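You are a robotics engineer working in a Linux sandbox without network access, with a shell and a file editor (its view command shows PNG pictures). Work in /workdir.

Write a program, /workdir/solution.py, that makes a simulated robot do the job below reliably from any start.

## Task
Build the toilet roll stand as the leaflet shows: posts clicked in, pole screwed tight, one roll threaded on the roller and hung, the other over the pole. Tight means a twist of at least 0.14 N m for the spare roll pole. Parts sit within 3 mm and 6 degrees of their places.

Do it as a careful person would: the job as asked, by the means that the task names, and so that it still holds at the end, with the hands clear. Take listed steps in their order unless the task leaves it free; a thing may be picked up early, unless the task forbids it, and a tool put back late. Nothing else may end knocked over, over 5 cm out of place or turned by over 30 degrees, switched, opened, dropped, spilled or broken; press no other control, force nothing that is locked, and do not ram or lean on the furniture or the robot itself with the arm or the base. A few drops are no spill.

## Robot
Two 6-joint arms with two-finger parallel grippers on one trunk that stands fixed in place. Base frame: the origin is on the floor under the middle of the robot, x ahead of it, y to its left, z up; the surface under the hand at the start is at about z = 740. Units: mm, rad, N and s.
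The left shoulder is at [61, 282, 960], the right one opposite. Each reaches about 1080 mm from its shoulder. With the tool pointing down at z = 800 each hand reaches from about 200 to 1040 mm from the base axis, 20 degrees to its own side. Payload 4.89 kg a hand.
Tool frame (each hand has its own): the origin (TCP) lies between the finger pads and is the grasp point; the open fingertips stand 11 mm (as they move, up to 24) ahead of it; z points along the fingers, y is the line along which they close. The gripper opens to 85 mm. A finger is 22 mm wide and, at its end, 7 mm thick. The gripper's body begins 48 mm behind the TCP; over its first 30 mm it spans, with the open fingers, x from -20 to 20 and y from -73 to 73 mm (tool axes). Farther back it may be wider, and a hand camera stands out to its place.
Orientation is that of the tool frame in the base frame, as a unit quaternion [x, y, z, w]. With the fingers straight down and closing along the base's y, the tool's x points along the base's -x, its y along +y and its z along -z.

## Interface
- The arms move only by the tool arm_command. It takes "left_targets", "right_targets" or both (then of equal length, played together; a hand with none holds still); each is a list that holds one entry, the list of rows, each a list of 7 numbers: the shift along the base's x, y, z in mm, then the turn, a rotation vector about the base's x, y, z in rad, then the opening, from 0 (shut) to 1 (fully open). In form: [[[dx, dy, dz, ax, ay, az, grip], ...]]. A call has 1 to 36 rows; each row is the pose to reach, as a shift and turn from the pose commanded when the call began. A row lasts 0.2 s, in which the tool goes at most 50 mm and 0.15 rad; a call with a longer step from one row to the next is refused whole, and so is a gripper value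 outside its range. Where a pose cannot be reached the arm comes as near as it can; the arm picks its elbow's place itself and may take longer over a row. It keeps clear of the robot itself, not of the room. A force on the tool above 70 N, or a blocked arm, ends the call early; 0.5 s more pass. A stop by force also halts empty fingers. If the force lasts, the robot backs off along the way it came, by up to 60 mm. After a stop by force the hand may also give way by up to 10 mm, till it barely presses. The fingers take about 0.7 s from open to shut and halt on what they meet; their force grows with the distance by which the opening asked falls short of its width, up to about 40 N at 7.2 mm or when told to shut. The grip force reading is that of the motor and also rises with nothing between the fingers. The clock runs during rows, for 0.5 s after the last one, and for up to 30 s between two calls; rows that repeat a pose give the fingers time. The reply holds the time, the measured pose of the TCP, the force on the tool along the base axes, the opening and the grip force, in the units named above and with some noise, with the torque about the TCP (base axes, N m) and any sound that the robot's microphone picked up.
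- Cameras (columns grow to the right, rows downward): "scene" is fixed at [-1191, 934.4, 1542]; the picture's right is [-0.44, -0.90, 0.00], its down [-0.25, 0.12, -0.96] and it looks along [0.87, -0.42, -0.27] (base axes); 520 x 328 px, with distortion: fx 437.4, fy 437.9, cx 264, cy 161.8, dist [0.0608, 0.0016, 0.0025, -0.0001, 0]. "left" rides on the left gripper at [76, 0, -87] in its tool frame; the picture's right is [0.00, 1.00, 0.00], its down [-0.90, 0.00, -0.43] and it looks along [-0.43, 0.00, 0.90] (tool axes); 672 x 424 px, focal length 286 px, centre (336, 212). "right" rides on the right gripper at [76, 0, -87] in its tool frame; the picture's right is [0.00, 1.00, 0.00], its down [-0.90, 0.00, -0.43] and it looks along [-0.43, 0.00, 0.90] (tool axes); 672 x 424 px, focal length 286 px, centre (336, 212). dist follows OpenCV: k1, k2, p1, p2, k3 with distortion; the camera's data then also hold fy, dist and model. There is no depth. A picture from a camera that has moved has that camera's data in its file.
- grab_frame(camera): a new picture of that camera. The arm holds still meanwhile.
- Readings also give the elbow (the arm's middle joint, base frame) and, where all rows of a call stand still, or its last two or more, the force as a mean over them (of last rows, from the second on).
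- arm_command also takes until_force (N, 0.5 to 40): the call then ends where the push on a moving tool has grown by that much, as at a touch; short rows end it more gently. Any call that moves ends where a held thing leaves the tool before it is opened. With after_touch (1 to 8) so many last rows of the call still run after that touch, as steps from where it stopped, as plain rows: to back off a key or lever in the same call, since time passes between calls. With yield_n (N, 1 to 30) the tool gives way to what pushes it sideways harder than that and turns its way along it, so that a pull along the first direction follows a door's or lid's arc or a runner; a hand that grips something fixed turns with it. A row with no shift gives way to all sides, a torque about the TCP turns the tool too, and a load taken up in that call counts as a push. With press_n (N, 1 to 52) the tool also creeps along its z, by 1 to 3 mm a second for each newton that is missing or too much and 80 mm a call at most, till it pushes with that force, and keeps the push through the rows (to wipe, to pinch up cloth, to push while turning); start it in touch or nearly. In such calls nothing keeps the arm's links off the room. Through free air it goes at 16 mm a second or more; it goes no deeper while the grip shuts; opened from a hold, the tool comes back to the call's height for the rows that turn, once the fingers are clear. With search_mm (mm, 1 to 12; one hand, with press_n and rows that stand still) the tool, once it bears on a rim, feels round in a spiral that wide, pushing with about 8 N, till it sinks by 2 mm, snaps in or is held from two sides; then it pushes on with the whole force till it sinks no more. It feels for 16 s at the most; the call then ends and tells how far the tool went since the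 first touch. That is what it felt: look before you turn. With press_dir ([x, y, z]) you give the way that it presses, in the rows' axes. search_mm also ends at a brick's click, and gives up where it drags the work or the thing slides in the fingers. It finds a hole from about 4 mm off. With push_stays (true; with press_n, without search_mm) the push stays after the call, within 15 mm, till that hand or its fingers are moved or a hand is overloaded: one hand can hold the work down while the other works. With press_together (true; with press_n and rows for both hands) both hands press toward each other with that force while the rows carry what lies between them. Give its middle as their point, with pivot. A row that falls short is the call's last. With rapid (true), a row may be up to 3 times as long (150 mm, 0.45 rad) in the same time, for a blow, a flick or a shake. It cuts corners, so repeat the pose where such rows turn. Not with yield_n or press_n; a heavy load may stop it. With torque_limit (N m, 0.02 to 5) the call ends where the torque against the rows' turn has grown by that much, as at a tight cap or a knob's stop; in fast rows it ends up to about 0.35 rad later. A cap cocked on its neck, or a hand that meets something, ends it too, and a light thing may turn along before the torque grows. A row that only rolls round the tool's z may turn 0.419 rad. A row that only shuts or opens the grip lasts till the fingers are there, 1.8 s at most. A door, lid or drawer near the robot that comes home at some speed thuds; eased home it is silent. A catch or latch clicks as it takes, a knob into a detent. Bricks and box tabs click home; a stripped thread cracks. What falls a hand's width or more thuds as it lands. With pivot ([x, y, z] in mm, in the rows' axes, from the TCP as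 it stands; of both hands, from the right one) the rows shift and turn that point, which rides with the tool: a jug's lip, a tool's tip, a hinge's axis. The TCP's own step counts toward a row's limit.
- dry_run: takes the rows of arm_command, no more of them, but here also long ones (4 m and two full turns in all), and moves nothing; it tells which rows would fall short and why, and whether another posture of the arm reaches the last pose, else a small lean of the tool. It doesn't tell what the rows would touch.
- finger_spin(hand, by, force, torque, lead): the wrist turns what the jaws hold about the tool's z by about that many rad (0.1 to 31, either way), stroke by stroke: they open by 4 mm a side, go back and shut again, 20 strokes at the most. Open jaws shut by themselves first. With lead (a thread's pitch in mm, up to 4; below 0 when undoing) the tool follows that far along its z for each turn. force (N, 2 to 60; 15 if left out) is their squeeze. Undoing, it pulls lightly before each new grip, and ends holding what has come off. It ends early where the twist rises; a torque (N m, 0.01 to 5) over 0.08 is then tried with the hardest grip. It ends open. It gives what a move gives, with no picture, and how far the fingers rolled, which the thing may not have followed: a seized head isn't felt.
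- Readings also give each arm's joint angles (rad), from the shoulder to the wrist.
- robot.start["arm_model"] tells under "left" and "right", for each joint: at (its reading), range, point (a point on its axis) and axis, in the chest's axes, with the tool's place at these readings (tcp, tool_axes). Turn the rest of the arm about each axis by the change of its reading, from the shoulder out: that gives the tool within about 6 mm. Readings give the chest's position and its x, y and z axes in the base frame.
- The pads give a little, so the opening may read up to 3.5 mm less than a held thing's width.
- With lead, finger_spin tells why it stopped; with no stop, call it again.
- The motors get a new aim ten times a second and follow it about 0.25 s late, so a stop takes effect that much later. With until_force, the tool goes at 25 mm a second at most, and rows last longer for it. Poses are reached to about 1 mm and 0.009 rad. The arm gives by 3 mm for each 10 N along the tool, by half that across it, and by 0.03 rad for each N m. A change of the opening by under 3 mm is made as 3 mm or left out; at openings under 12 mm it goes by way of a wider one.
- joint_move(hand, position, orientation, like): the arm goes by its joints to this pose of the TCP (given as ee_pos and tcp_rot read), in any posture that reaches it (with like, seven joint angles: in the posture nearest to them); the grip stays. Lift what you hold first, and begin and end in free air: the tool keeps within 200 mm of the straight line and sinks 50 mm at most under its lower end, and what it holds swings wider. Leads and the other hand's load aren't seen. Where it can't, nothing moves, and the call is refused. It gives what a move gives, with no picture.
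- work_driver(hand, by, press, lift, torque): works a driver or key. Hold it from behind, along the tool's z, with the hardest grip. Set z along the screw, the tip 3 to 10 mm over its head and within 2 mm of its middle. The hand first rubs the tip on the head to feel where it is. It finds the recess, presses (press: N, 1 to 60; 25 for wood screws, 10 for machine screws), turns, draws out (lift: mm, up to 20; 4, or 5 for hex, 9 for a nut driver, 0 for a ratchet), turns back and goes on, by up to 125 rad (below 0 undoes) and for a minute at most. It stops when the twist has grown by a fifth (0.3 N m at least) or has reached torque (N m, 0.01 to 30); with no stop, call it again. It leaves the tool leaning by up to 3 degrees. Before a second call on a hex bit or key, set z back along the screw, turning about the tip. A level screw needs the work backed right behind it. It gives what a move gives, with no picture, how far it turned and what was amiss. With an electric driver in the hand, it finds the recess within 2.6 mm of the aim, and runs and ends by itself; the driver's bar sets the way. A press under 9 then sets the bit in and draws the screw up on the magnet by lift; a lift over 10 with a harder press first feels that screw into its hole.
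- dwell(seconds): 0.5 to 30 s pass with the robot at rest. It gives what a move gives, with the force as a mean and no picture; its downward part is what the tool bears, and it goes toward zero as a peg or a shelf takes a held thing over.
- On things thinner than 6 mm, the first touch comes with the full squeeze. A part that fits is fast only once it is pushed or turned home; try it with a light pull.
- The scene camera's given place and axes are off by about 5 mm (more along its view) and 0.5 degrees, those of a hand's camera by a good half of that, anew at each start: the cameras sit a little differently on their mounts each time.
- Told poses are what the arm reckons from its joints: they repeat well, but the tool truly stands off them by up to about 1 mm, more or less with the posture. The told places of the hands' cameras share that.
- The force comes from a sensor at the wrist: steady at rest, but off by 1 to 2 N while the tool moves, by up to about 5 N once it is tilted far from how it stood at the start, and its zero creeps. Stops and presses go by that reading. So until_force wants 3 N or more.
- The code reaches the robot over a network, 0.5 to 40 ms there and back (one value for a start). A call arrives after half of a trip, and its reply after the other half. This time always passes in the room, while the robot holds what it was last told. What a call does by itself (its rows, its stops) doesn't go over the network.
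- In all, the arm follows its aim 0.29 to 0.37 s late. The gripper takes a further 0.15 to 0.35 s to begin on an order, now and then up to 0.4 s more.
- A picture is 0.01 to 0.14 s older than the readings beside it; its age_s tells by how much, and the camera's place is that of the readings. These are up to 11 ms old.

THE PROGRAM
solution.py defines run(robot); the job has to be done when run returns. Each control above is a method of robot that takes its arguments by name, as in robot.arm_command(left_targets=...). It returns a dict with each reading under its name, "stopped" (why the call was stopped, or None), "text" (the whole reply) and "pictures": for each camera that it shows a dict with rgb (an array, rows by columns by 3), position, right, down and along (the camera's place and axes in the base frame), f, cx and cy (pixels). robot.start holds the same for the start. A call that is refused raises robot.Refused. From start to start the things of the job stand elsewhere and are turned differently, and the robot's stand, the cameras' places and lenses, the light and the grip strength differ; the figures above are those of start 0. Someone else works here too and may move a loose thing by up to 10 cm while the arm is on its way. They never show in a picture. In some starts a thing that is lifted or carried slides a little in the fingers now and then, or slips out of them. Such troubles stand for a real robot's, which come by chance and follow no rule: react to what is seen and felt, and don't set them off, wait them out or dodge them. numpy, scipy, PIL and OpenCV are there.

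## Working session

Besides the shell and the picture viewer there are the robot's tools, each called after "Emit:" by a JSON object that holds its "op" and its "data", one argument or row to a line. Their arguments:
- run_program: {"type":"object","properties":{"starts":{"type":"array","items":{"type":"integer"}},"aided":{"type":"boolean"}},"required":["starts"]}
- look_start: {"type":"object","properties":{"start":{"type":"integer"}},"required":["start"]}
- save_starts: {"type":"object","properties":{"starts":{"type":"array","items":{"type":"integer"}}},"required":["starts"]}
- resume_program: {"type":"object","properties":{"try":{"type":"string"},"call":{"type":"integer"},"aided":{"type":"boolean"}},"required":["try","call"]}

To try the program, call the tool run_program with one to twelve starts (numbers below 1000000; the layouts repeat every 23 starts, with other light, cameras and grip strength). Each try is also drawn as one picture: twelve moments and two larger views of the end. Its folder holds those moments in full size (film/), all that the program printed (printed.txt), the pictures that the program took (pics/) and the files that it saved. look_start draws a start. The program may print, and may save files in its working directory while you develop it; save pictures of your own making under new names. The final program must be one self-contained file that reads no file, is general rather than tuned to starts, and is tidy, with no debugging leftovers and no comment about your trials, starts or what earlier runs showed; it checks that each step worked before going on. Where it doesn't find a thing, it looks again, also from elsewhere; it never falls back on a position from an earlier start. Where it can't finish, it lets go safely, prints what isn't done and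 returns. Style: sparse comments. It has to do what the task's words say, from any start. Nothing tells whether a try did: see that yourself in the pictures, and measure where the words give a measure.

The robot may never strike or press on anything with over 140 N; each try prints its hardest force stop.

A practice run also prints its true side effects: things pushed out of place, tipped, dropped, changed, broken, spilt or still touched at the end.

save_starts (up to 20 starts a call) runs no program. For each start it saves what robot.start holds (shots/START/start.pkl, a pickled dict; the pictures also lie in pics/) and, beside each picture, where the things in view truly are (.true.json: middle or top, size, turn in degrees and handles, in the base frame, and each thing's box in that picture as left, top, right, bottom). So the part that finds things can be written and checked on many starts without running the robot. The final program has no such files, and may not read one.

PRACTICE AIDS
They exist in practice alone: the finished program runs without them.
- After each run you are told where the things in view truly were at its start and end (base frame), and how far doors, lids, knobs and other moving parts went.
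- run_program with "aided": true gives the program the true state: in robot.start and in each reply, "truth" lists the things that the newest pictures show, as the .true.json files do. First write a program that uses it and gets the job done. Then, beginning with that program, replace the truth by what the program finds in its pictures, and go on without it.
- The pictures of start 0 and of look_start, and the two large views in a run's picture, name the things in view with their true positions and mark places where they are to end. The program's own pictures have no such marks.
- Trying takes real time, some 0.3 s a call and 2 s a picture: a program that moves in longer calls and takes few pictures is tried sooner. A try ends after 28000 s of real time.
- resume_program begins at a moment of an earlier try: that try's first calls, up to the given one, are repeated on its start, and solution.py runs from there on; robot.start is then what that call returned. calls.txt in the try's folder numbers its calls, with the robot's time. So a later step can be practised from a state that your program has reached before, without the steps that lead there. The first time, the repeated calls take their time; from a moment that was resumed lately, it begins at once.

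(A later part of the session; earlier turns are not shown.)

View /workdir/v/ov0.png

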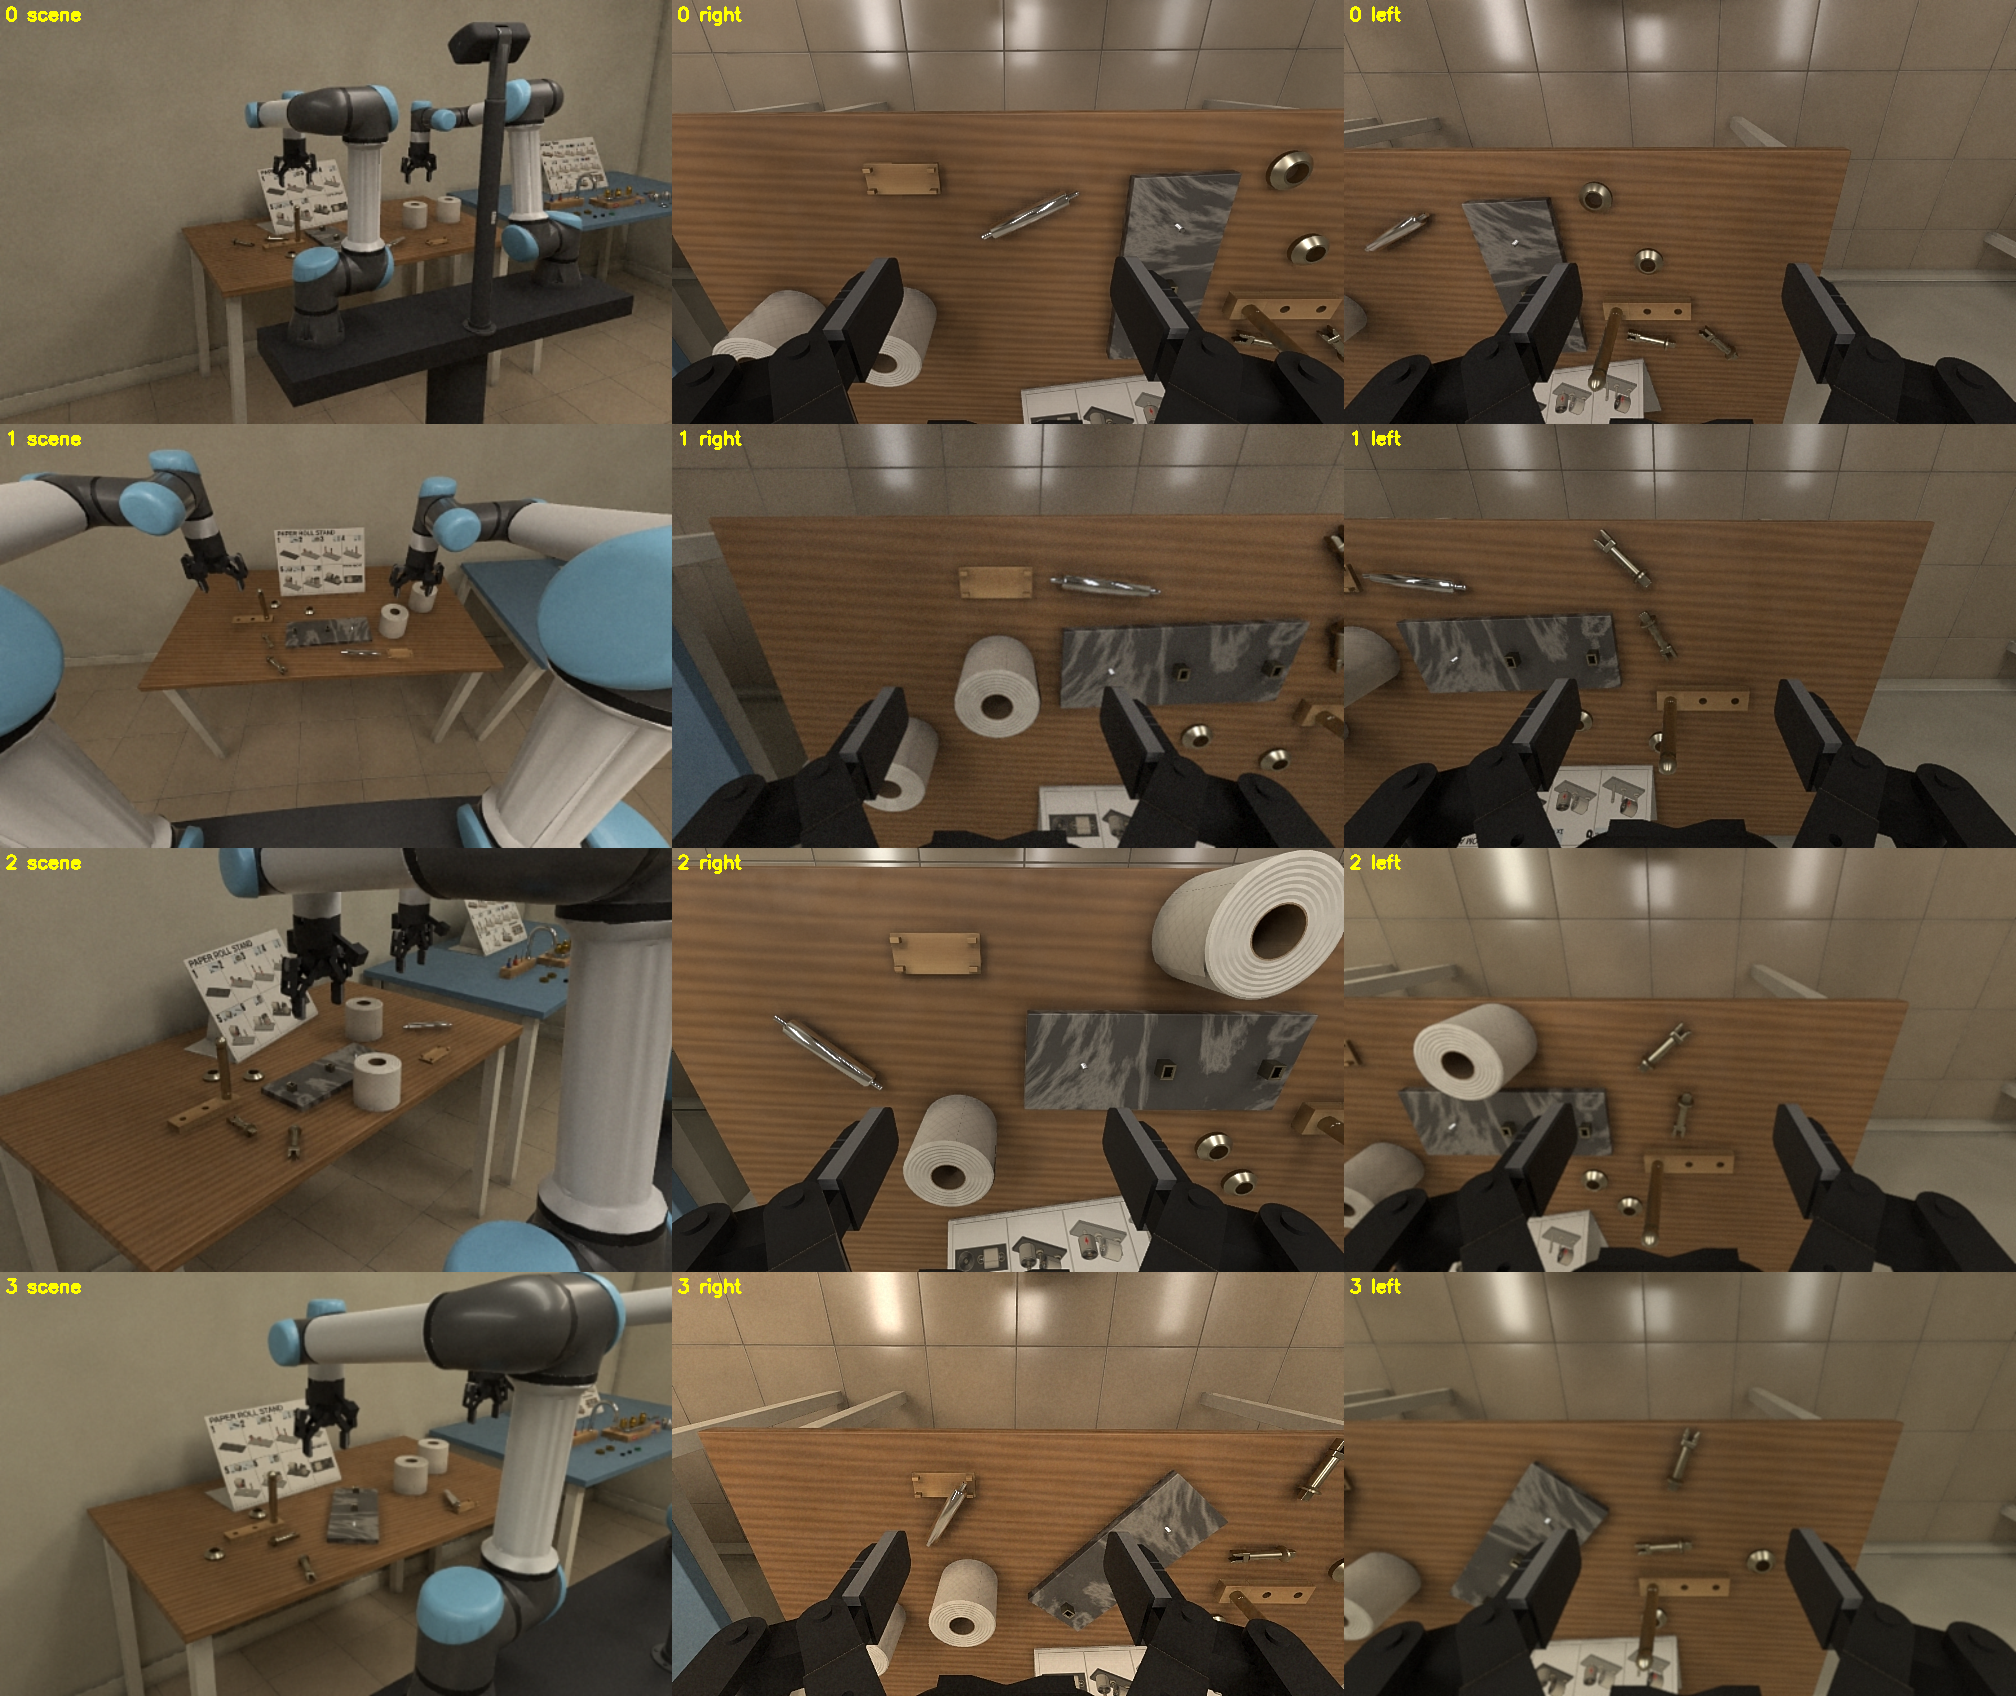

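View /workdir/v/ov8.png

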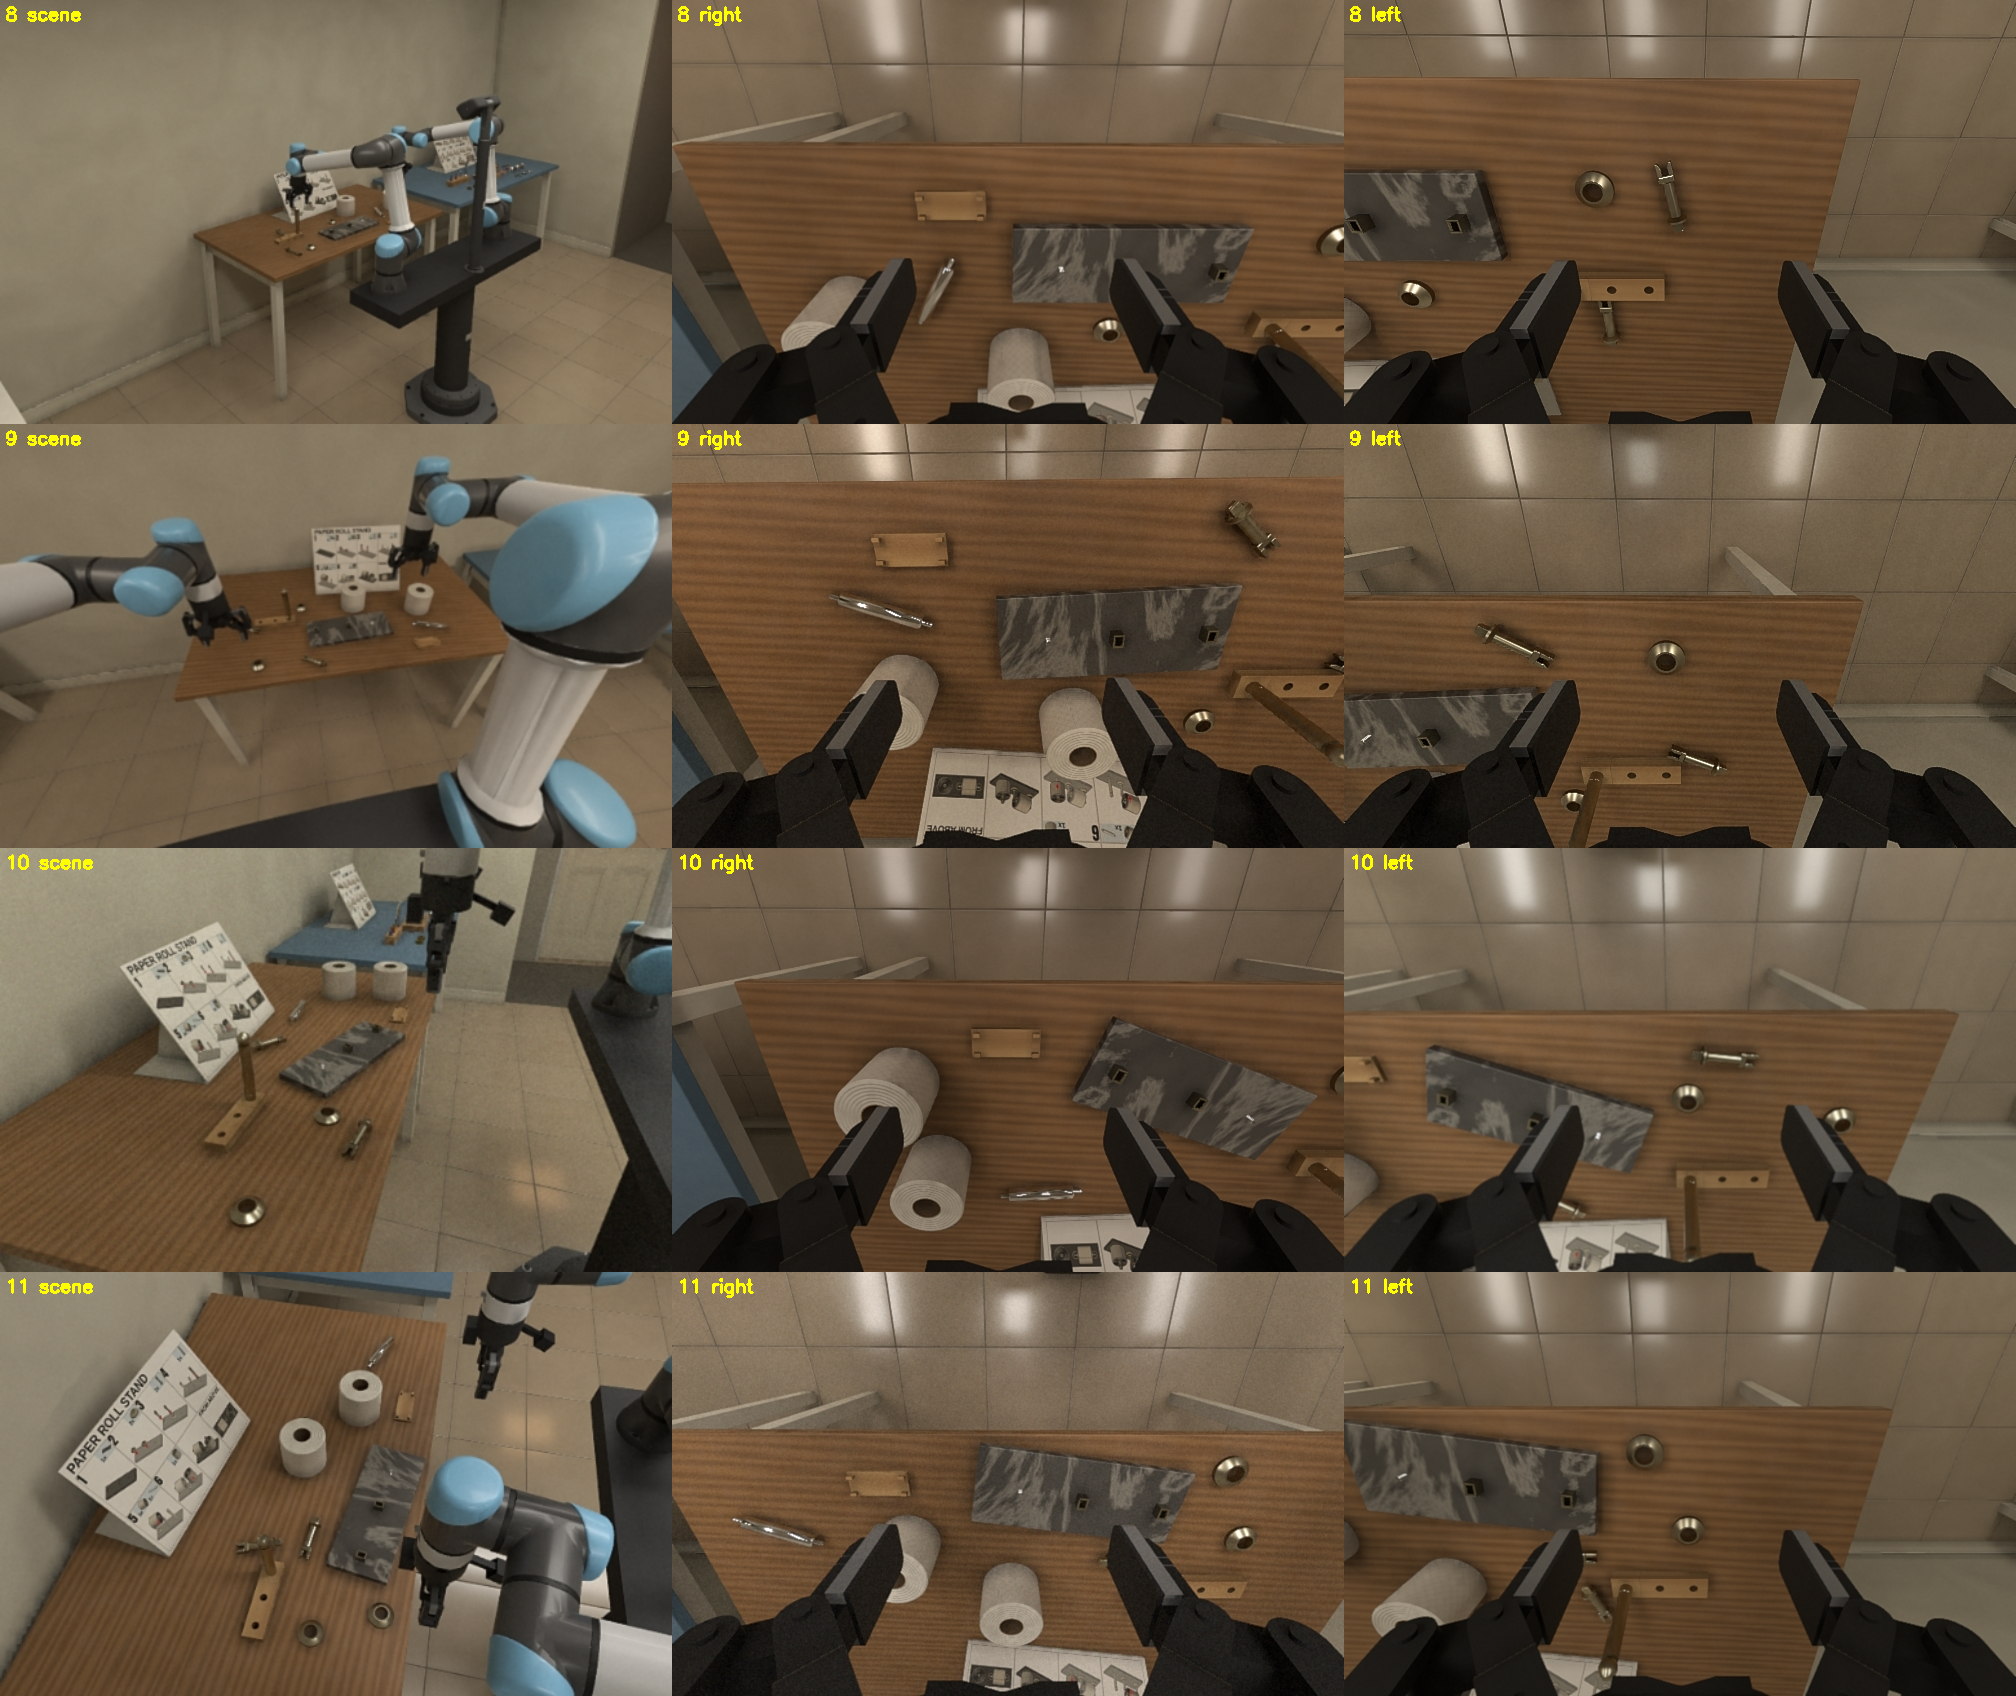

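```bash
cd /workdir; cat > tools/lib0.py <<'E'
import numpy as np, cv2, pickle
from scipy.spatial.transform import Rotation as Rot

def rot(axis, a):
    axis = np.array(axis, float)
    return Rot.from_rotvec(axis / np.linalg.norm(axis) * a).as_matrix()
DOWN = np.diag([-1., 1., -1.])
def down(yaw=0., pitch=0.):
    return rot([0,0,1], yaw) @ rot([0,1,0], -pitch) @ DOWN

class Bot:
    def __init__(s, robot):
        s.r = robot; s.last = robot.start; s.grip = {h: min(1., robot.start[h+'_grip_width']/85.) for h in ('left','right')}
        s.n = 0
    def pos(s, h): return np.array(s.last[h + '_ee_pos'], float)
    def R(s, h): return Rot.from_quat(s.last[h + '_tcp_rot']).as_matrix()
    def move(s, h, p=None, R=None, grip=None, step=45., astep=0.14, hold=0, **kw):
        if grip is not None: s.grip[h] = grip
        while True:
            d = np.zeros(3) if p is None else np.array(p, float) - s.pos(h)
            w = np.zeros(3) if R is None else Rot.from_matrix(R @ s.R(h).T).as_rotvec()
            n = max(1, int(np.ceil(max(np.linalg.norm(d) / step, np.linalg.norm(w) / astep))))
            m = min(n, 36 - hold)
            rows = [[*(d * i / n), *(w * i / n), s.grip[h]] for i in range(1, m + 1)]
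            rows += [rows[-1]] * hold
            s.last = s.r.arm_command(**{h + '_targets': [[list(map(float, r)) for r in rows]]}, **kw)
            if s.last['stopped']: print('stopped', s.last['stopped'])
            if m == n or s.last['stopped']: return s.last
    def shot(s, cam, name=None):
        r = s.r.grab_frame(camera=cam)
        p = r['pictures'][cam]
        if name:
            pickle.dump(dict(p, truth=r.get('truth'), state={k:v for k,v in s.last.items() if k not in ('pictures',)}), open(name + '.pkl', 'wb'))
        return p
    def look(s, h, target, dist, yaw=0., pitch=0., name=None):
        R = down(yaw, pitch)
        cam = np.array(target, float) - dist * (R @ np.array([-0.43, 0, 0.903]))
        s.move(h, cam - R @ np.array([76., 0, -87.]), R)
        return s.shot(h, name)
E
cat tools/lib0.py > solution.py; cat >> solution.py <<'E'

def run(robot):
    b = Bot(robot)
    print(robot.start.get('truth'))
    r = b.move('left', [700, 100, 1050], down(0, 0.7))
    print(r.keys()); print(r['text'])
    b.look('left', [1130, 0, 880], 330, 0, 0.7, 'l0')
    b.look('left', [1110, 100, 820], 200, 0, 0.5, 'l1')
    b.look('left', [1160, 100, 950], 200, 0, 0.7, 'l2')
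    b.look('left', [1160, -100, 950], 200, 0, 0.7, 'l3')
    b.look('left', [1110, -100, 820], 200, 0, 0.5, 'l4')
    b.look('left', [1110, 0, 820], 200, 0, 0.5, 'l5')
    r=robot.grab_frame(camera='left'); print(r.keys(), r['text'])
E
```

```text
(no output)
```

Emit:
{"op": "run_program", "data": {
  "starts": [1],
  "aided": true
}}

```text
start 1: the program ran to its end; ended at 11 s after 14 calls; force stops 0; side effects: none; picture: runs/004_start1/film.png
truly, at the start (base frame, mm): stand base middle [787.0, -6.0, 759.0], turned -88.0 degrees; post rosette middle [999.0, 240.0, 748.0], turned -139.0 degrees; post rosette middle [940.0, 76.0, 748.0], turned -96.0 degrees; stand roller middle [658.0, -130.0, 751.0], turned 83.0 degrees; fresh toilet roll middle [793.0, -278.0, 791.0], turned 114.0 degrees; fresh toilet roll middle [949.0, -448.0, 791.0], turned 158.0 degrees; cradle post middle [752.0, 240.0, 751.0], turned 27.0 degrees; cradle post middle [625.0, 193.0, 751.0], turned -134.0 degrees; spare roll pole middle [880.0, 260.0, 837.0], turned -90.0 degrees
truly, at the end (base frame, mm): stand base middle [787.0, -6.0, 759.0], turned -88.0 degrees; post rosette middle [999.0, 240.0, 748.0], turned -139.0 degrees; post rosette middle [940.0, 76.0, 748.0], turned -96.0 degrees; stand roller middle [658.0, -130.0, 751.0], turned 83.0 degrees; fresh toilet roll middle [793.0, -278.0, 791.0], turned 114.0 degrees; fresh toilet roll middle [949.0, -448.0, 791.0], turned 158.0 degrees; cradle post middle [752.0, 240.0, 751.0], turned 27.0 degrees; cradle post middle [625.0, 193.0, 751.0], turned -134.0 degrees; spare roll pole middle [880.0, 260.0, 837.0], turned -90.0 degrees; leaflet middle [1168.0, 10.0, 873.0], turned -89.0 degrees
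 {'name': 'post rosette', 'centre': [999.0, 240.0, 748.0], 'size': [54.0, 54.0, 16.0], 'yaw': -139.0, 'tilt': 0, 'foot_top_z': [740.0, 756.0]}, {'name': 'post rosette', 'centre': [940.0, 76.0, 748.0], 'size': [54.0, 54.0, 16.0], 'yaw': -96.0, 'tilt': 0, 'foot_top_z': [740.0, 756.0]}, {'name': 'stand roller', 'centre': [658.0, -130.0, 751.0], 'size': [152.0, 23.0, 23.0], 'yaw': 83.0, 'tilt': 0, 'foot_top_z': [740.0, 763.0]}, {'name': 'fresh toilet roll', 'centre': [793.0, -278.0, 791.0], 'size': [110.0, 110.0, 102.0], 'yaw': 114.0, 'tilt': 0, 'foot_top_z': [740.0, 842.0]}, {'name': 'fresh toilet roll', 'centre': [949.0, -448.0, 791.0], 'size': [110.0, 110.0, 102.0], 'yaw': 158.0, 'tilt': 0, 'foot_top_z': [740.0, 842.0]}, {'name': 'cradle post', 'centre': [752.0, 240.0, 751.0], 'size': [30.0, 30.0, 102.0], 'yaw': 27.0, 'tilt': 96, 'foot_top_z': [731.0, 772.0]}, {'name': 'cradle post', 'centre': [625.0, 193.0, 751.0], 'size': [30.0, 30.0, 102.0], 'yaw': -134.0, 'tilt': 96, 'foot_top_z': [731.0, 772.0]}, {'name': 'spare roll pole', 'centre': [880.0, 260.0, 837.0], 'size': [27.0, 27.0, 154.0], 'yaw': -90.0, 'tilt': 0, 'foot_top_z': [760.0, 914.0]}]
dict_keys(['stopped', 'text', 'time_s', 'left_ee_pos', 'left_tcp_rot', 'left_contact_force', 'left_wrist_torque', 'left_grip_width', 'left_grip_force', 'left_joint angles', 'left_elbow', 'right_ee_pos', 'right_tcp_rot', 'right_contact_force', 'right_wrist_torque', 'right_grip_width', 'right_grip_force', 'right_joint angles', 'right_elbow', "left joints allow a turn about the tool's z of", 'chest position', 'chest axes', 'head pan, tilt', 'truth', 'pictures'])
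time_s: 2.5
left_ee_pos: [700.2, 101.3, 1049.6]
left_tcp_rot: [-0.001, 0.94, 0.0, 0.34]
left_contact_force: [-0.8, 0.0, 0.7]
left_wrist_torque: [0.0, -0.02, 0.0]
left_grip_width: 85.1
left_grip_force: 0.0
left_joint angles: [0.349, 0.34, 0.0, 1.728, 2.731, 1.794, 0.274]
left_elbow: [190.9, 365.0, 1361.1]
right_ee_pos: [632.2, -264.8, 1046.7]
right_tcp_rot: [0.001, 1.0, 0.0, 0.0]
right_contact_force: [-0.2, 0.1, 0.0]
right_wrist_torque: [-0.01, -0.04, 0.02]
right_grip_width: 85.1
right_grip_force: 0.1
right_joint angles: [0.037, 0.225, 0.0, 1.566, 1.792, 1.571, 0.038]
right_elbow: [155.0, -410.1, 1374.1]
left joints allow a turn about the tool's z of: [3.316, -2.793]
chest position: [-0.1, -0.0, 960.0]
chest axes: [[1.0, 0.0, 0.0], [0.0, 1.0, 0.0], [0.0, 0.0, 1.0]]
head pan, tilt: [-0.065, 0.766]
dict_keys(['stopped', 'text', 'taken', 'truth', 'pictures']) taken
```

```bash
cd /workdir; ls runs/004_start1 runs/004_start1/*/; cat runs/004_start1/calls.txt; cat > tools/show.py <<'E'
import sys, pickle, cv2, numpy as np
# show.py out scale cols flip files...
out, sc, cols, flip = sys.argv[1], float(sys.argv[2]), int(sys.argv[3]), int(sys.argv[4])
ims=[]
for f in sys.argv[5:]:
    crop=None
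    if ':' in f:
        f,c=f.split(':'); crop=list(map(int,c.split(',')))
    im = pickle.load(open(f,'rb'))['rgb'][:,:,::-1].copy() if f.endswith('pkl') else cv2.imread(f)
    if crop: im=im[crop[1]:crop[3],crop[0]:crop[2]]
    if flip: im=im[::-1,::-1].copy()
    im=cv2.resize(im,None,fx=sc,fy=sc,interpolation=cv2.INTER_CUBIC)
    cv2.putText(im,f.split('/')[-1][:-4],(4,14),0,0.45,(0,255,255),1)
    ims.append(im)
h=max(i.shape[0] for i in ims); w=max(i.shape[1] for i in ims)
ims=[cv2.copyMakeBorder(i,0,h-i.shape[0],0,w-i.shape[1],cv2.BORDER_CONSTANT) for i in ims]
while len(ims)%cols: ims.append(np.zeros_like(ims[0]))
cv2.imwrite(out,np.vstack([np.hstack(ims[i:i+cols]) for i in range(0,len(ims),cols)]))
E
d=runs/004_start1; python3 tools/show.py v/a.png 1.5 2 1 $d/l2.pkl $d/l3.pkl $d/l1.pkl $d/l4.pkl
```

```text
runs/004_start1:
calls.txt
film
film.png
l0.pkl
l1.pkl
l2.pkl
l3.pkl
l4.pkl
l5.pkl
pics
printed.txt
solution.py

runs/004_start1/film/:
00_0s.png
01_0s.png
02_0s.png
03_7s.png
04_7s.png
05_7s.png
06_7s.png
07_7s.png
08_7s.png
09_11s.png
10_11s.png
11_11s.png

runs/004_start1/pics/:
000_left.json
000_left.png
000_right.json
000_right.png
000_scene.json
000_scene.png
003_left.json
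003_left.png
006_left.json
006_left.png
008_left.json
008_left.png
010_left.json
010_left.png
012_left.json
012_left.png
014_left.json
014_left.png
015_left.json
015_left.png
1 2.5 s arm_command
2 4.4 s arm_command
3 4.4 s grab_frame
4 6.7 s arm_command
5 6.8 s grab_frame
6 7.6 s arm_command
7 7.6 s grab_frame
8 9.3 s arm_command
9 9.3 s grab_frame
10 10.2 s arm_command
11 10.2 s grab_frame
12 11.0 s arm_command
13 11.1 s grab_frame
14 11.1 s grab_frame
```

View /workdir/v/a.png

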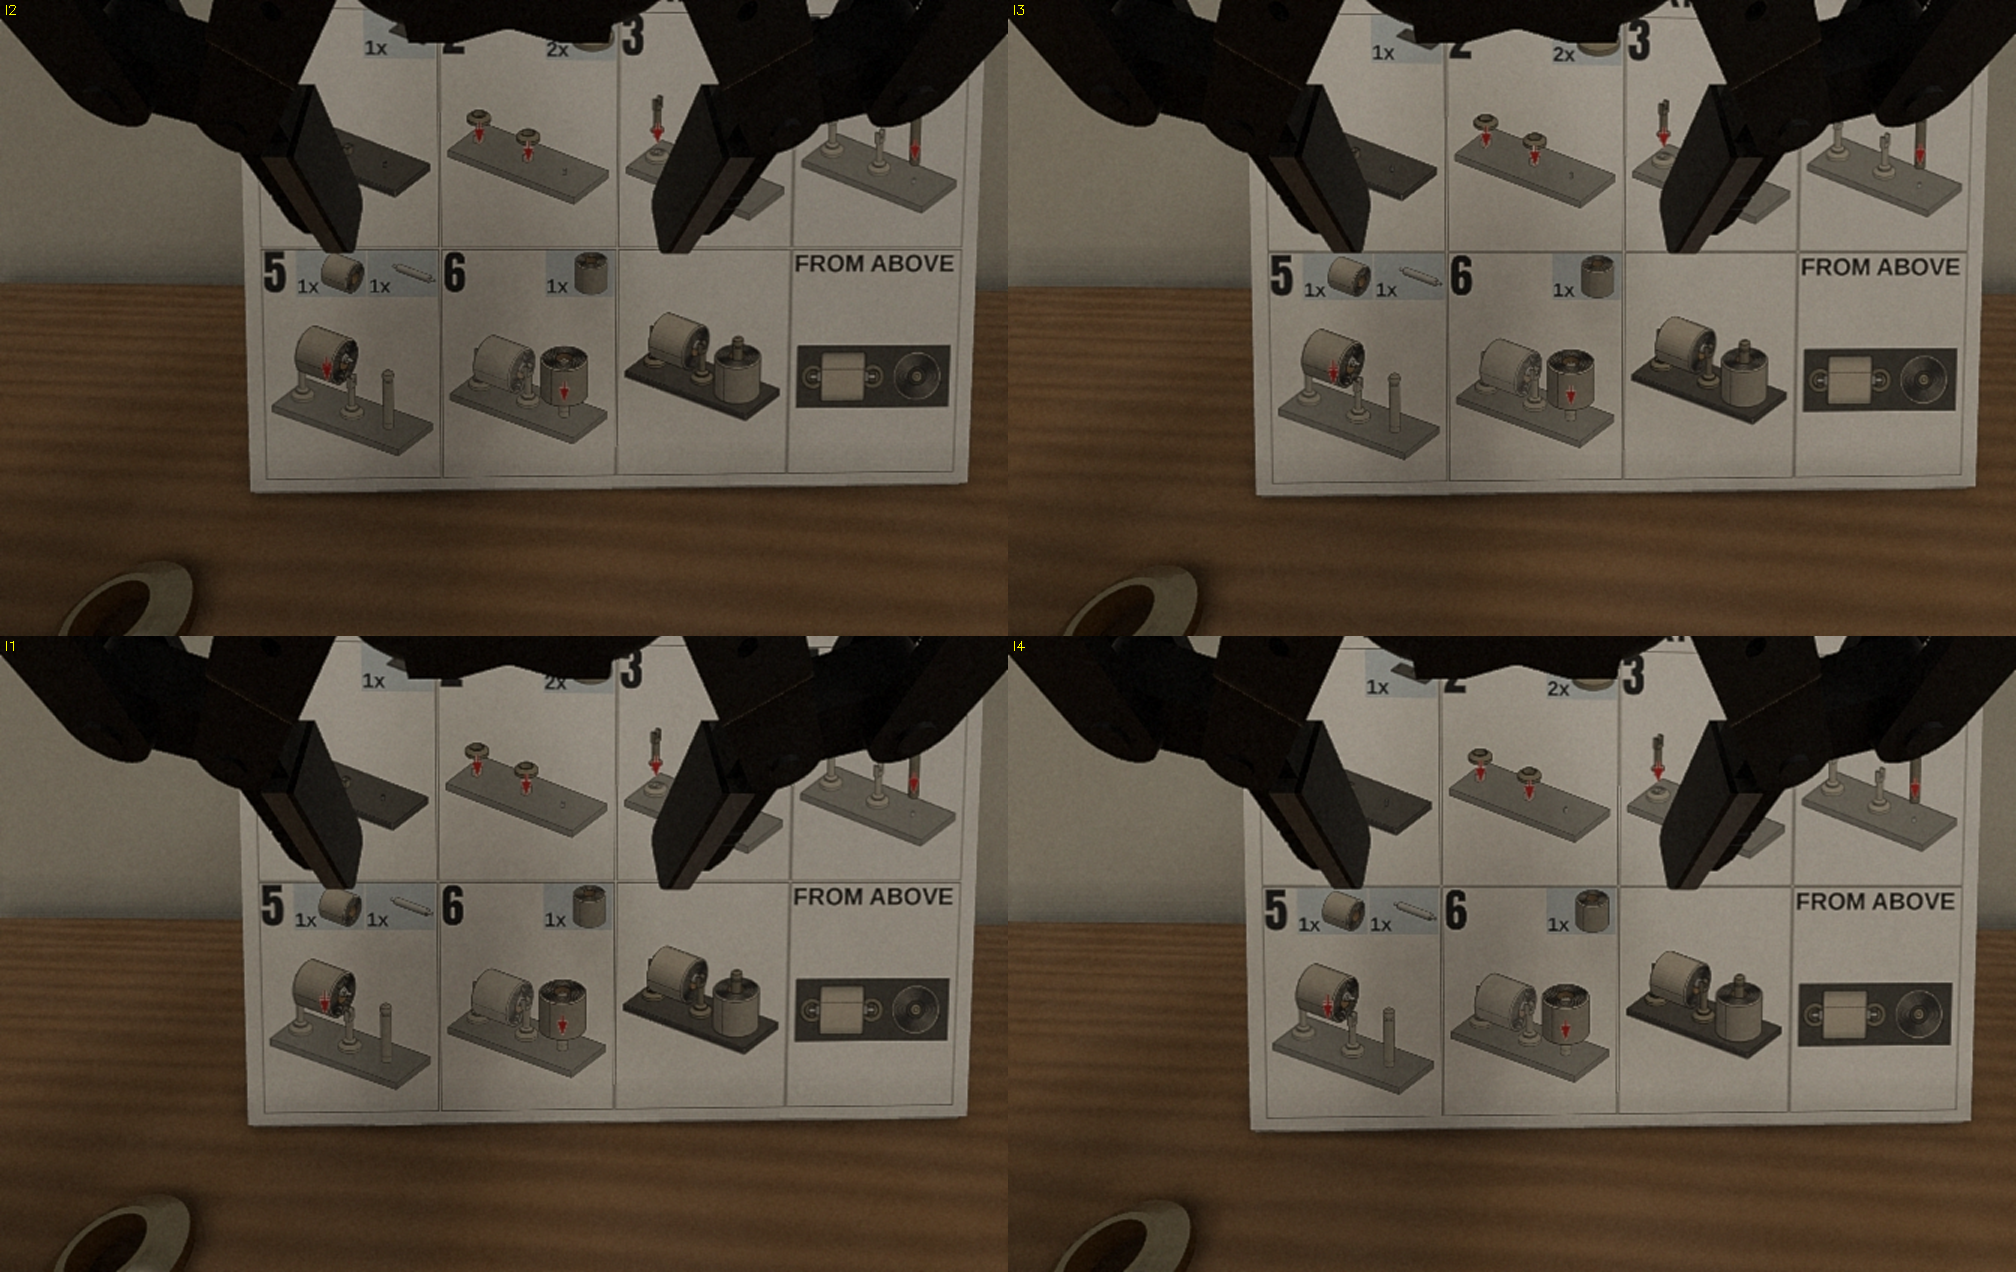

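```bash
cd /workdir; python3 -c "
import pickle
for i in range(6):
    p=pickle.load(open(f'runs/004_start1/l{i}.pkl','rb')); s=p['state']
    print(s['text'] if i in(1,2) else s['left_ee_pos'], p['position'])
"; d=runs/004_start1; python3 tools/show.py v/a.png 2 1 1 $d/l0.pkl
```

```text
[943.6, -0.4, 999.2] [ 8.2930e+02 -2.0000e-01  1.0156e+03]
time_s: 6.7
left_ee_pos: [1024.0, 72.3, 925.0]
left_tcp_rot: [0.0, 0.961, -0.004, 0.278]
left_contact_force: [-0.4, 0.3, 0.2]
left_wrist_torque: [-0.02, -0.03, -0.03]
left_grip_width: 85.1
left_grip_force: 0.1
left_joint angles: [0.244, 1.408, 0.0, 0.038, 1.998, 1.691, 0.208]
left_elbow: [465.0, 312.1, 1029.0]
left hand out of reach, approached as far as the arm can: row 4 (row 4: joint 3 at its end (1 is at the shoulder); short by 13.0 mm and 0.017 rad)
right_ee_pos: [632.3, -264.7, 1046.7]
right_tcp_rot: [0.001, 1.0, 0.0, 0.0]
right_contact_force: [0.0, 0.1, 0.1]
right_wrist_torque: [0.01, -0.01, 0.01]
right_grip_width: 85.1
right_grip_force: 0.0
right_joint angles: [0.037, 0.225, 0.0, 1.566, 1.792, 1.571, 0.038]
right_elbow: [155.1, -409.0, 1374.1]
left joints allow a turn about the tool's z of: [3.142, -2.793]
chest position: [-0.1, -0.0, 960.0]
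chest axes: [[1.0, 0.0, 0.0], [0.0, 1.0, 0.0], [0.0, 0.0, 1.0]]
head pan, tilt: [-0.065, 0.766] [913.2  73.1 957.3]
time_s: 7.6
left_ee_pos: [1024.6, 73.6, 927.0]
left_tcp_rot: [0.001, 0.961, -0.005, 0.278]
left_contact_force: [-0.6, 0.1, 0.1]
left_wrist_torque: [-0.01, -0.07, -0.02]
left_grip_width: 85.1
left_grip_force: 0.1
left_joint angles: [0.243, 1.415, 0.0, 0.019, 1.988, 1.689, 0.206]
left_elbow: [466.2, 313.0, 1026.0]
left hand out of reach, approached as far as the arm can: row 1 (row 1: joint 3 at its end (1 is at the shoulder); short by 36.0 mm and 0.035 rad)
right_ee_pos: [632.4, -264.6, 1046.7]
right_tcp_rot: [0.001, 1.0, 0.0, 0.0]
right_contact_force: [0.3, -0.2, 0.0]
right_wrist_torque: [0.05, 0.03, 0.01]
right_grip_width: 85.1
right_grip_force: 0.0
right_joint angles: [0.037, 0.225, 0.0, 1.566, 1.792, 1.571, 0.038]
right_elbow: [155.1, -409.0, 1374.1]
left joints allow a turn about the tool's z of: [3.142, -2.793]
chest position: [-0.1, -0.0, 960.0]
chest axes: [[1.0, 0.0, 0.0], [0.0, 1.0, 0.0], [0.0, 0.0, 1.0]]
head pan, tilt: [-0.065, 0.766] [913.6  74.5 959.1]
[1024.8, 72.8, 927.4] [913.4  73.8 958.7]
[1024.3, 69.7, 926.7] [913.1  70.9 957.8]
[1024.4, 67.6, 925.0] [912.9  68.8 956.3]
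```

View /workdir/runs/004_start1/film.png

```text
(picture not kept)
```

```bash
cd /workdir; cat >> tools/lib0.py <<'E'

SIDE = {'left': 1., 'right': -1.}
Z = np.array([0, 0, 1.])
def ik(h, p, R, flip=1):
    s = SIDE[h]
    W = np.array(p, float) - 242. * R[:, 2] - [60, 420 * s, 960]
    r = np.hypot(W[0], W[1])
    if r < 140: return None
    phi = np.arctan2(W[1], W[0]) + s * np.arcsin(132.7 / r)
    e = np.array([np.cos(phi), np.sin(phi), 0]); n = np.array([-e[1], e[0], 0])
    a = np.cross(R[:, 2], n); sa = np.linalg.norm(a)
    if sa < 0.05: return None
    a = a / sa * flip
    V = W - 100 * a
    u, v = V @ e, V[2]
    c = (u * u + v * v - 425 ** 2 - 392 ** 2) / (2 * 425 * 392)
    if abs(c) > 1: return None
    q4 = np.arccos(c)
    q2 = np.arctan2(u, v) - np.arctan2(392 * np.sin(q4), 425 + 392 * np.cos(q4))
    pitch = np.arctan2(-a[2], a @ e)
    q5 = (q2 + q4 - pitch + 1.3) % (2 * np.pi) - 1.3
    b = np.cross(n, a)
    roll = np.arctan2(R[:, 2] @ n, R[:, 2] @ b)
    q6 = (np.pi / 2 + s * roll + np.pi) % (2 * np.pi) - np.pi
    spin = np.arctan2(R[:, 1] @ a, -R[:, 0] @ a)
    return np.array([-s * phi, q2, 0, q4, q5, q6, s * spin])
E
cat > tools/t1.py <<'E'
exec(open('tools/lib0.py').read())
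np.set_printoptions(precision=3,suppress=True)
ss=[pickle.load(open(f'shots/{k}/start.pkl','rb')) for k in range(3)]+[pickle.load(open(f'runs/004_start1/l{k}.pkl','rb'))['state'] for k in range(2)]
for s in ss:
    for h in SIDE:
        print(ik(h,s[h+'_ee_pos'],Rot.from_quat(s[h+'_tcp_rot']).as_matrix()), s[h+'_joint angles'])
E
python3 tools/t1.py; python3 tools/show.py v/a.png 3 2 0 shots/11/pics/000_scene.png:280,0,500,328 shots/10/pics/000_scene.png:280,0,500,200
```

```text
[-0.001 -0.012  0.     1.704  1.692  1.571  0.001] [-0.005, -0.014, 0.0, 1.705, 1.691, 1.571, -0.005]
[ 0.09   0.182  0.     1.645  1.827  1.571 -0.092] [0.089, 0.182, 0.0, 1.646, 1.826, 1.571, 0.091]
[ 0.022  0.171  0.     1.5    1.671  1.571 -0.022] [0.019, 0.169, 0.0, 1.501, 1.672, 1.571, 0.019]
[ 0.039  0.226  0.     1.565  1.79   1.571 -0.041] [0.037, 0.225, 0.0, 1.566, 1.791, 1.571, 0.037]
[ 0.265  0.108  0.     1.617  1.726  1.571 -0.265] [0.262, 0.108, 0.0, 1.618, 1.726, 1.571, 0.264]
[-0.1    0.358  0.     1.486  1.845  1.575  0.1  ] [-0.103, 0.358, 0.0, 1.487, 1.847, 1.574, -0.103]
[ 0.367  1.027  0.     0.691  2.386  1.809 -0.286] [0.365, 1.025, 0.0, 0.696, 2.389, 1.806, 0.284]
[ 0.039  0.226  0.     1.564  1.791  1.571 -0.041] [0.037, 0.225, 0.0, 1.566, 1.792, 1.571, 0.038]
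None [0.244, 1.408, 0.0, 0.038, 1.998, 1.691, 0.208]
[ 0.039  0.226  0.     1.564  1.791  1.571 -0.041] [0.037, 0.225, 0.0, 1.566, 1.792, 1.571, 0.038]
```

View /workdir/v/a.png

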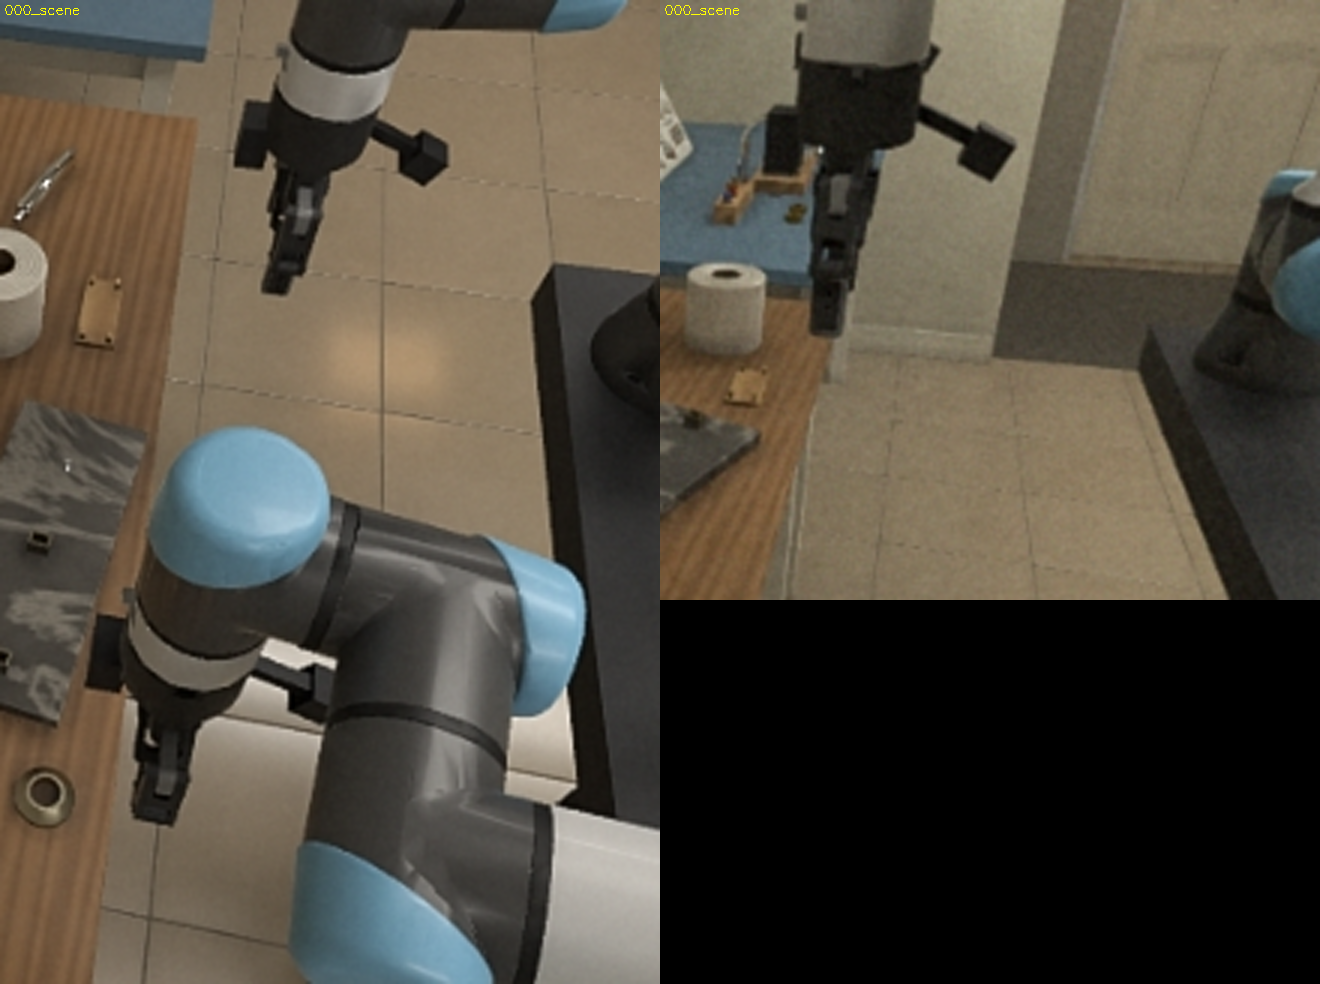

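```bash
cd /workdir; sed -i 's/q6, s \* spin\])/q6, -s * spin])/' tools/lib0.py; cat tools/lib0.py > solution.py; cat >> solution.py <<'E'

def run(robot):
    b = Bot(robot)
    T = robot.start['truth']
    def views(h, name, c, specs):
        for i, (d, yaw, pitch) in enumerate(specs):
            R = down(yaw, pitch)
            p = np.array(c, float) - d * (R @ np.array([-0.43, 0, 0.903])) - R @ np.array([76., 0, -87.])
            q = ik(h, p, R)
            if q is None or abs(q[6]) > 2.8 or p[2] < c[2] + 35:
                print('skip', name, i, p, q); continue
            b.move(h, p, R); b.shot(h, f'{name}{i}')
        b.move(h, b.pos(h) + [0, 0, 100])
    S = [(165, 0, -0.44), (165, 0.8, -0.44), (165, 0.8, 0), (165, 0.8, 0.3), (165, -0.8, 0.3), (165, -0.8, 0), (170, -1.6, 0.2), (170, -2.3, 0.2), (165, -1.2, -0.2), (165, 0, 0)]
    views('left', 'post', [631, -24, 751], S)
    views('left', 'ros', [655, 183, 748], S[:4])
    b.move('left', [600, 300, 1050], down())
    b.move('right', [650, -100, 1000], down())
    views('right', 'sock', [776, -50, 765], [(175, 0, -0.44), (175, 0, 0), (175, 0, 0.35), (175, 0.8, 0.2), (175, -0.8, 0.2)])
    views('right', 'stud', [788, -292, 765], [(175, 0, -0.44), (175, 0, 0), (175, 0, 0.35), (175, 0.8, 0.2)])
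    views('right', 'roller', [741, -535, 751], [(175, 0, -0.44), (175, 0, 0), (175, 0, 0.35)])
    views('right', 'rest', [660, -470, 751], [(175, 0, -0.44), (175, 0, 0.35)])
    views('right', 'roll', [876, -524, 842], [(195, 0, 0), (195, 0, 0.35)])
    b.move('right', [600, -400, 1050], down())
    b.move('left', [650, 100, 1050], down())
    views('left', 'pole', [880, 60, 850], [(230, 0, 0.35), (230, 0, 0.6)])
    views('left', 'rack', [880, 110, 760], [(250, -0.5, 0.3)])
E
```

```text
(no output)
```

Emit:
{"op": "run_program", "data": {
  "starts": [9],
  "aided": true
}}

```text
start 9: the program ran to its end; ended at 80 s after 77 calls; force stops 0; side effects: none; picture: runs/005_start9/film.png
truly, at the start (base frame, mm): stand base middle [783.0, -187.0, 759.0], turned -87.0 degrees; post rosette middle [968.0, 5.0, 748.0], turned -30.0 degrees; post rosette middle [655.0, 183.0, 748.0], turned 91.0 degrees; stand roller middle [741.0, -535.0, 751.0], turned 71.0 degrees; fresh toilet roll middle [945.0, -237.0, 791.0], turned -76.0 degrees; fresh toilet roll middle [876.0, -524.0, 791.0], turned 156.0 degrees; cradle post middle [854.0, 233.0, 751.0], turned -110.0 degrees; cradle post middle [631.0, -24.0, 751.0], turned 54.0 degrees; spare roll pole middle [880.0, 60.0, 837.0], turned -90.0 degrees
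truly, at the end (base frame, mm): stand base middle [783.0, -187.0, 759.0], turned -87.0 degrees; post rosette middle [968.0, 5.0, 748.0], turned -30.0 degrees; post rosette middle [655.0, 183.0, 748.0], turned 91.0 degrees; stand roller middle [741.0, -535.0, 751.0], turned 71.0 degrees; fresh toilet roll middle [945.0, -237.0, 791.0], turned -76.0 degrees; fresh toilet roll middle [876.0, -524.0, 791.0], turned 156.0 degrees; cradle post middle [854.0, 233.0, 751.0], turned -110.0 degrees; cradle post middle [631.0, -24.0, 751.0], turned 54.0 degrees; spare roll pole middle [880.0, 60.0, 837.0], turned -90.0 degrees
skip sock 0 [806.93091425 -50.         828.94053228] None
```

```bash
cd /workdir; d=runs/005_start9; c=216,112,456,312; python3 tools/show.py v/a.png 2.0 4 1 $(for i in 0 1 2 3 4 5 6 7 8 9; do echo $d/post$i.pkl:$c; done) $d/ros0.pkl:$c $d/ros3.pkl:$c
```

```text
(no output)
```

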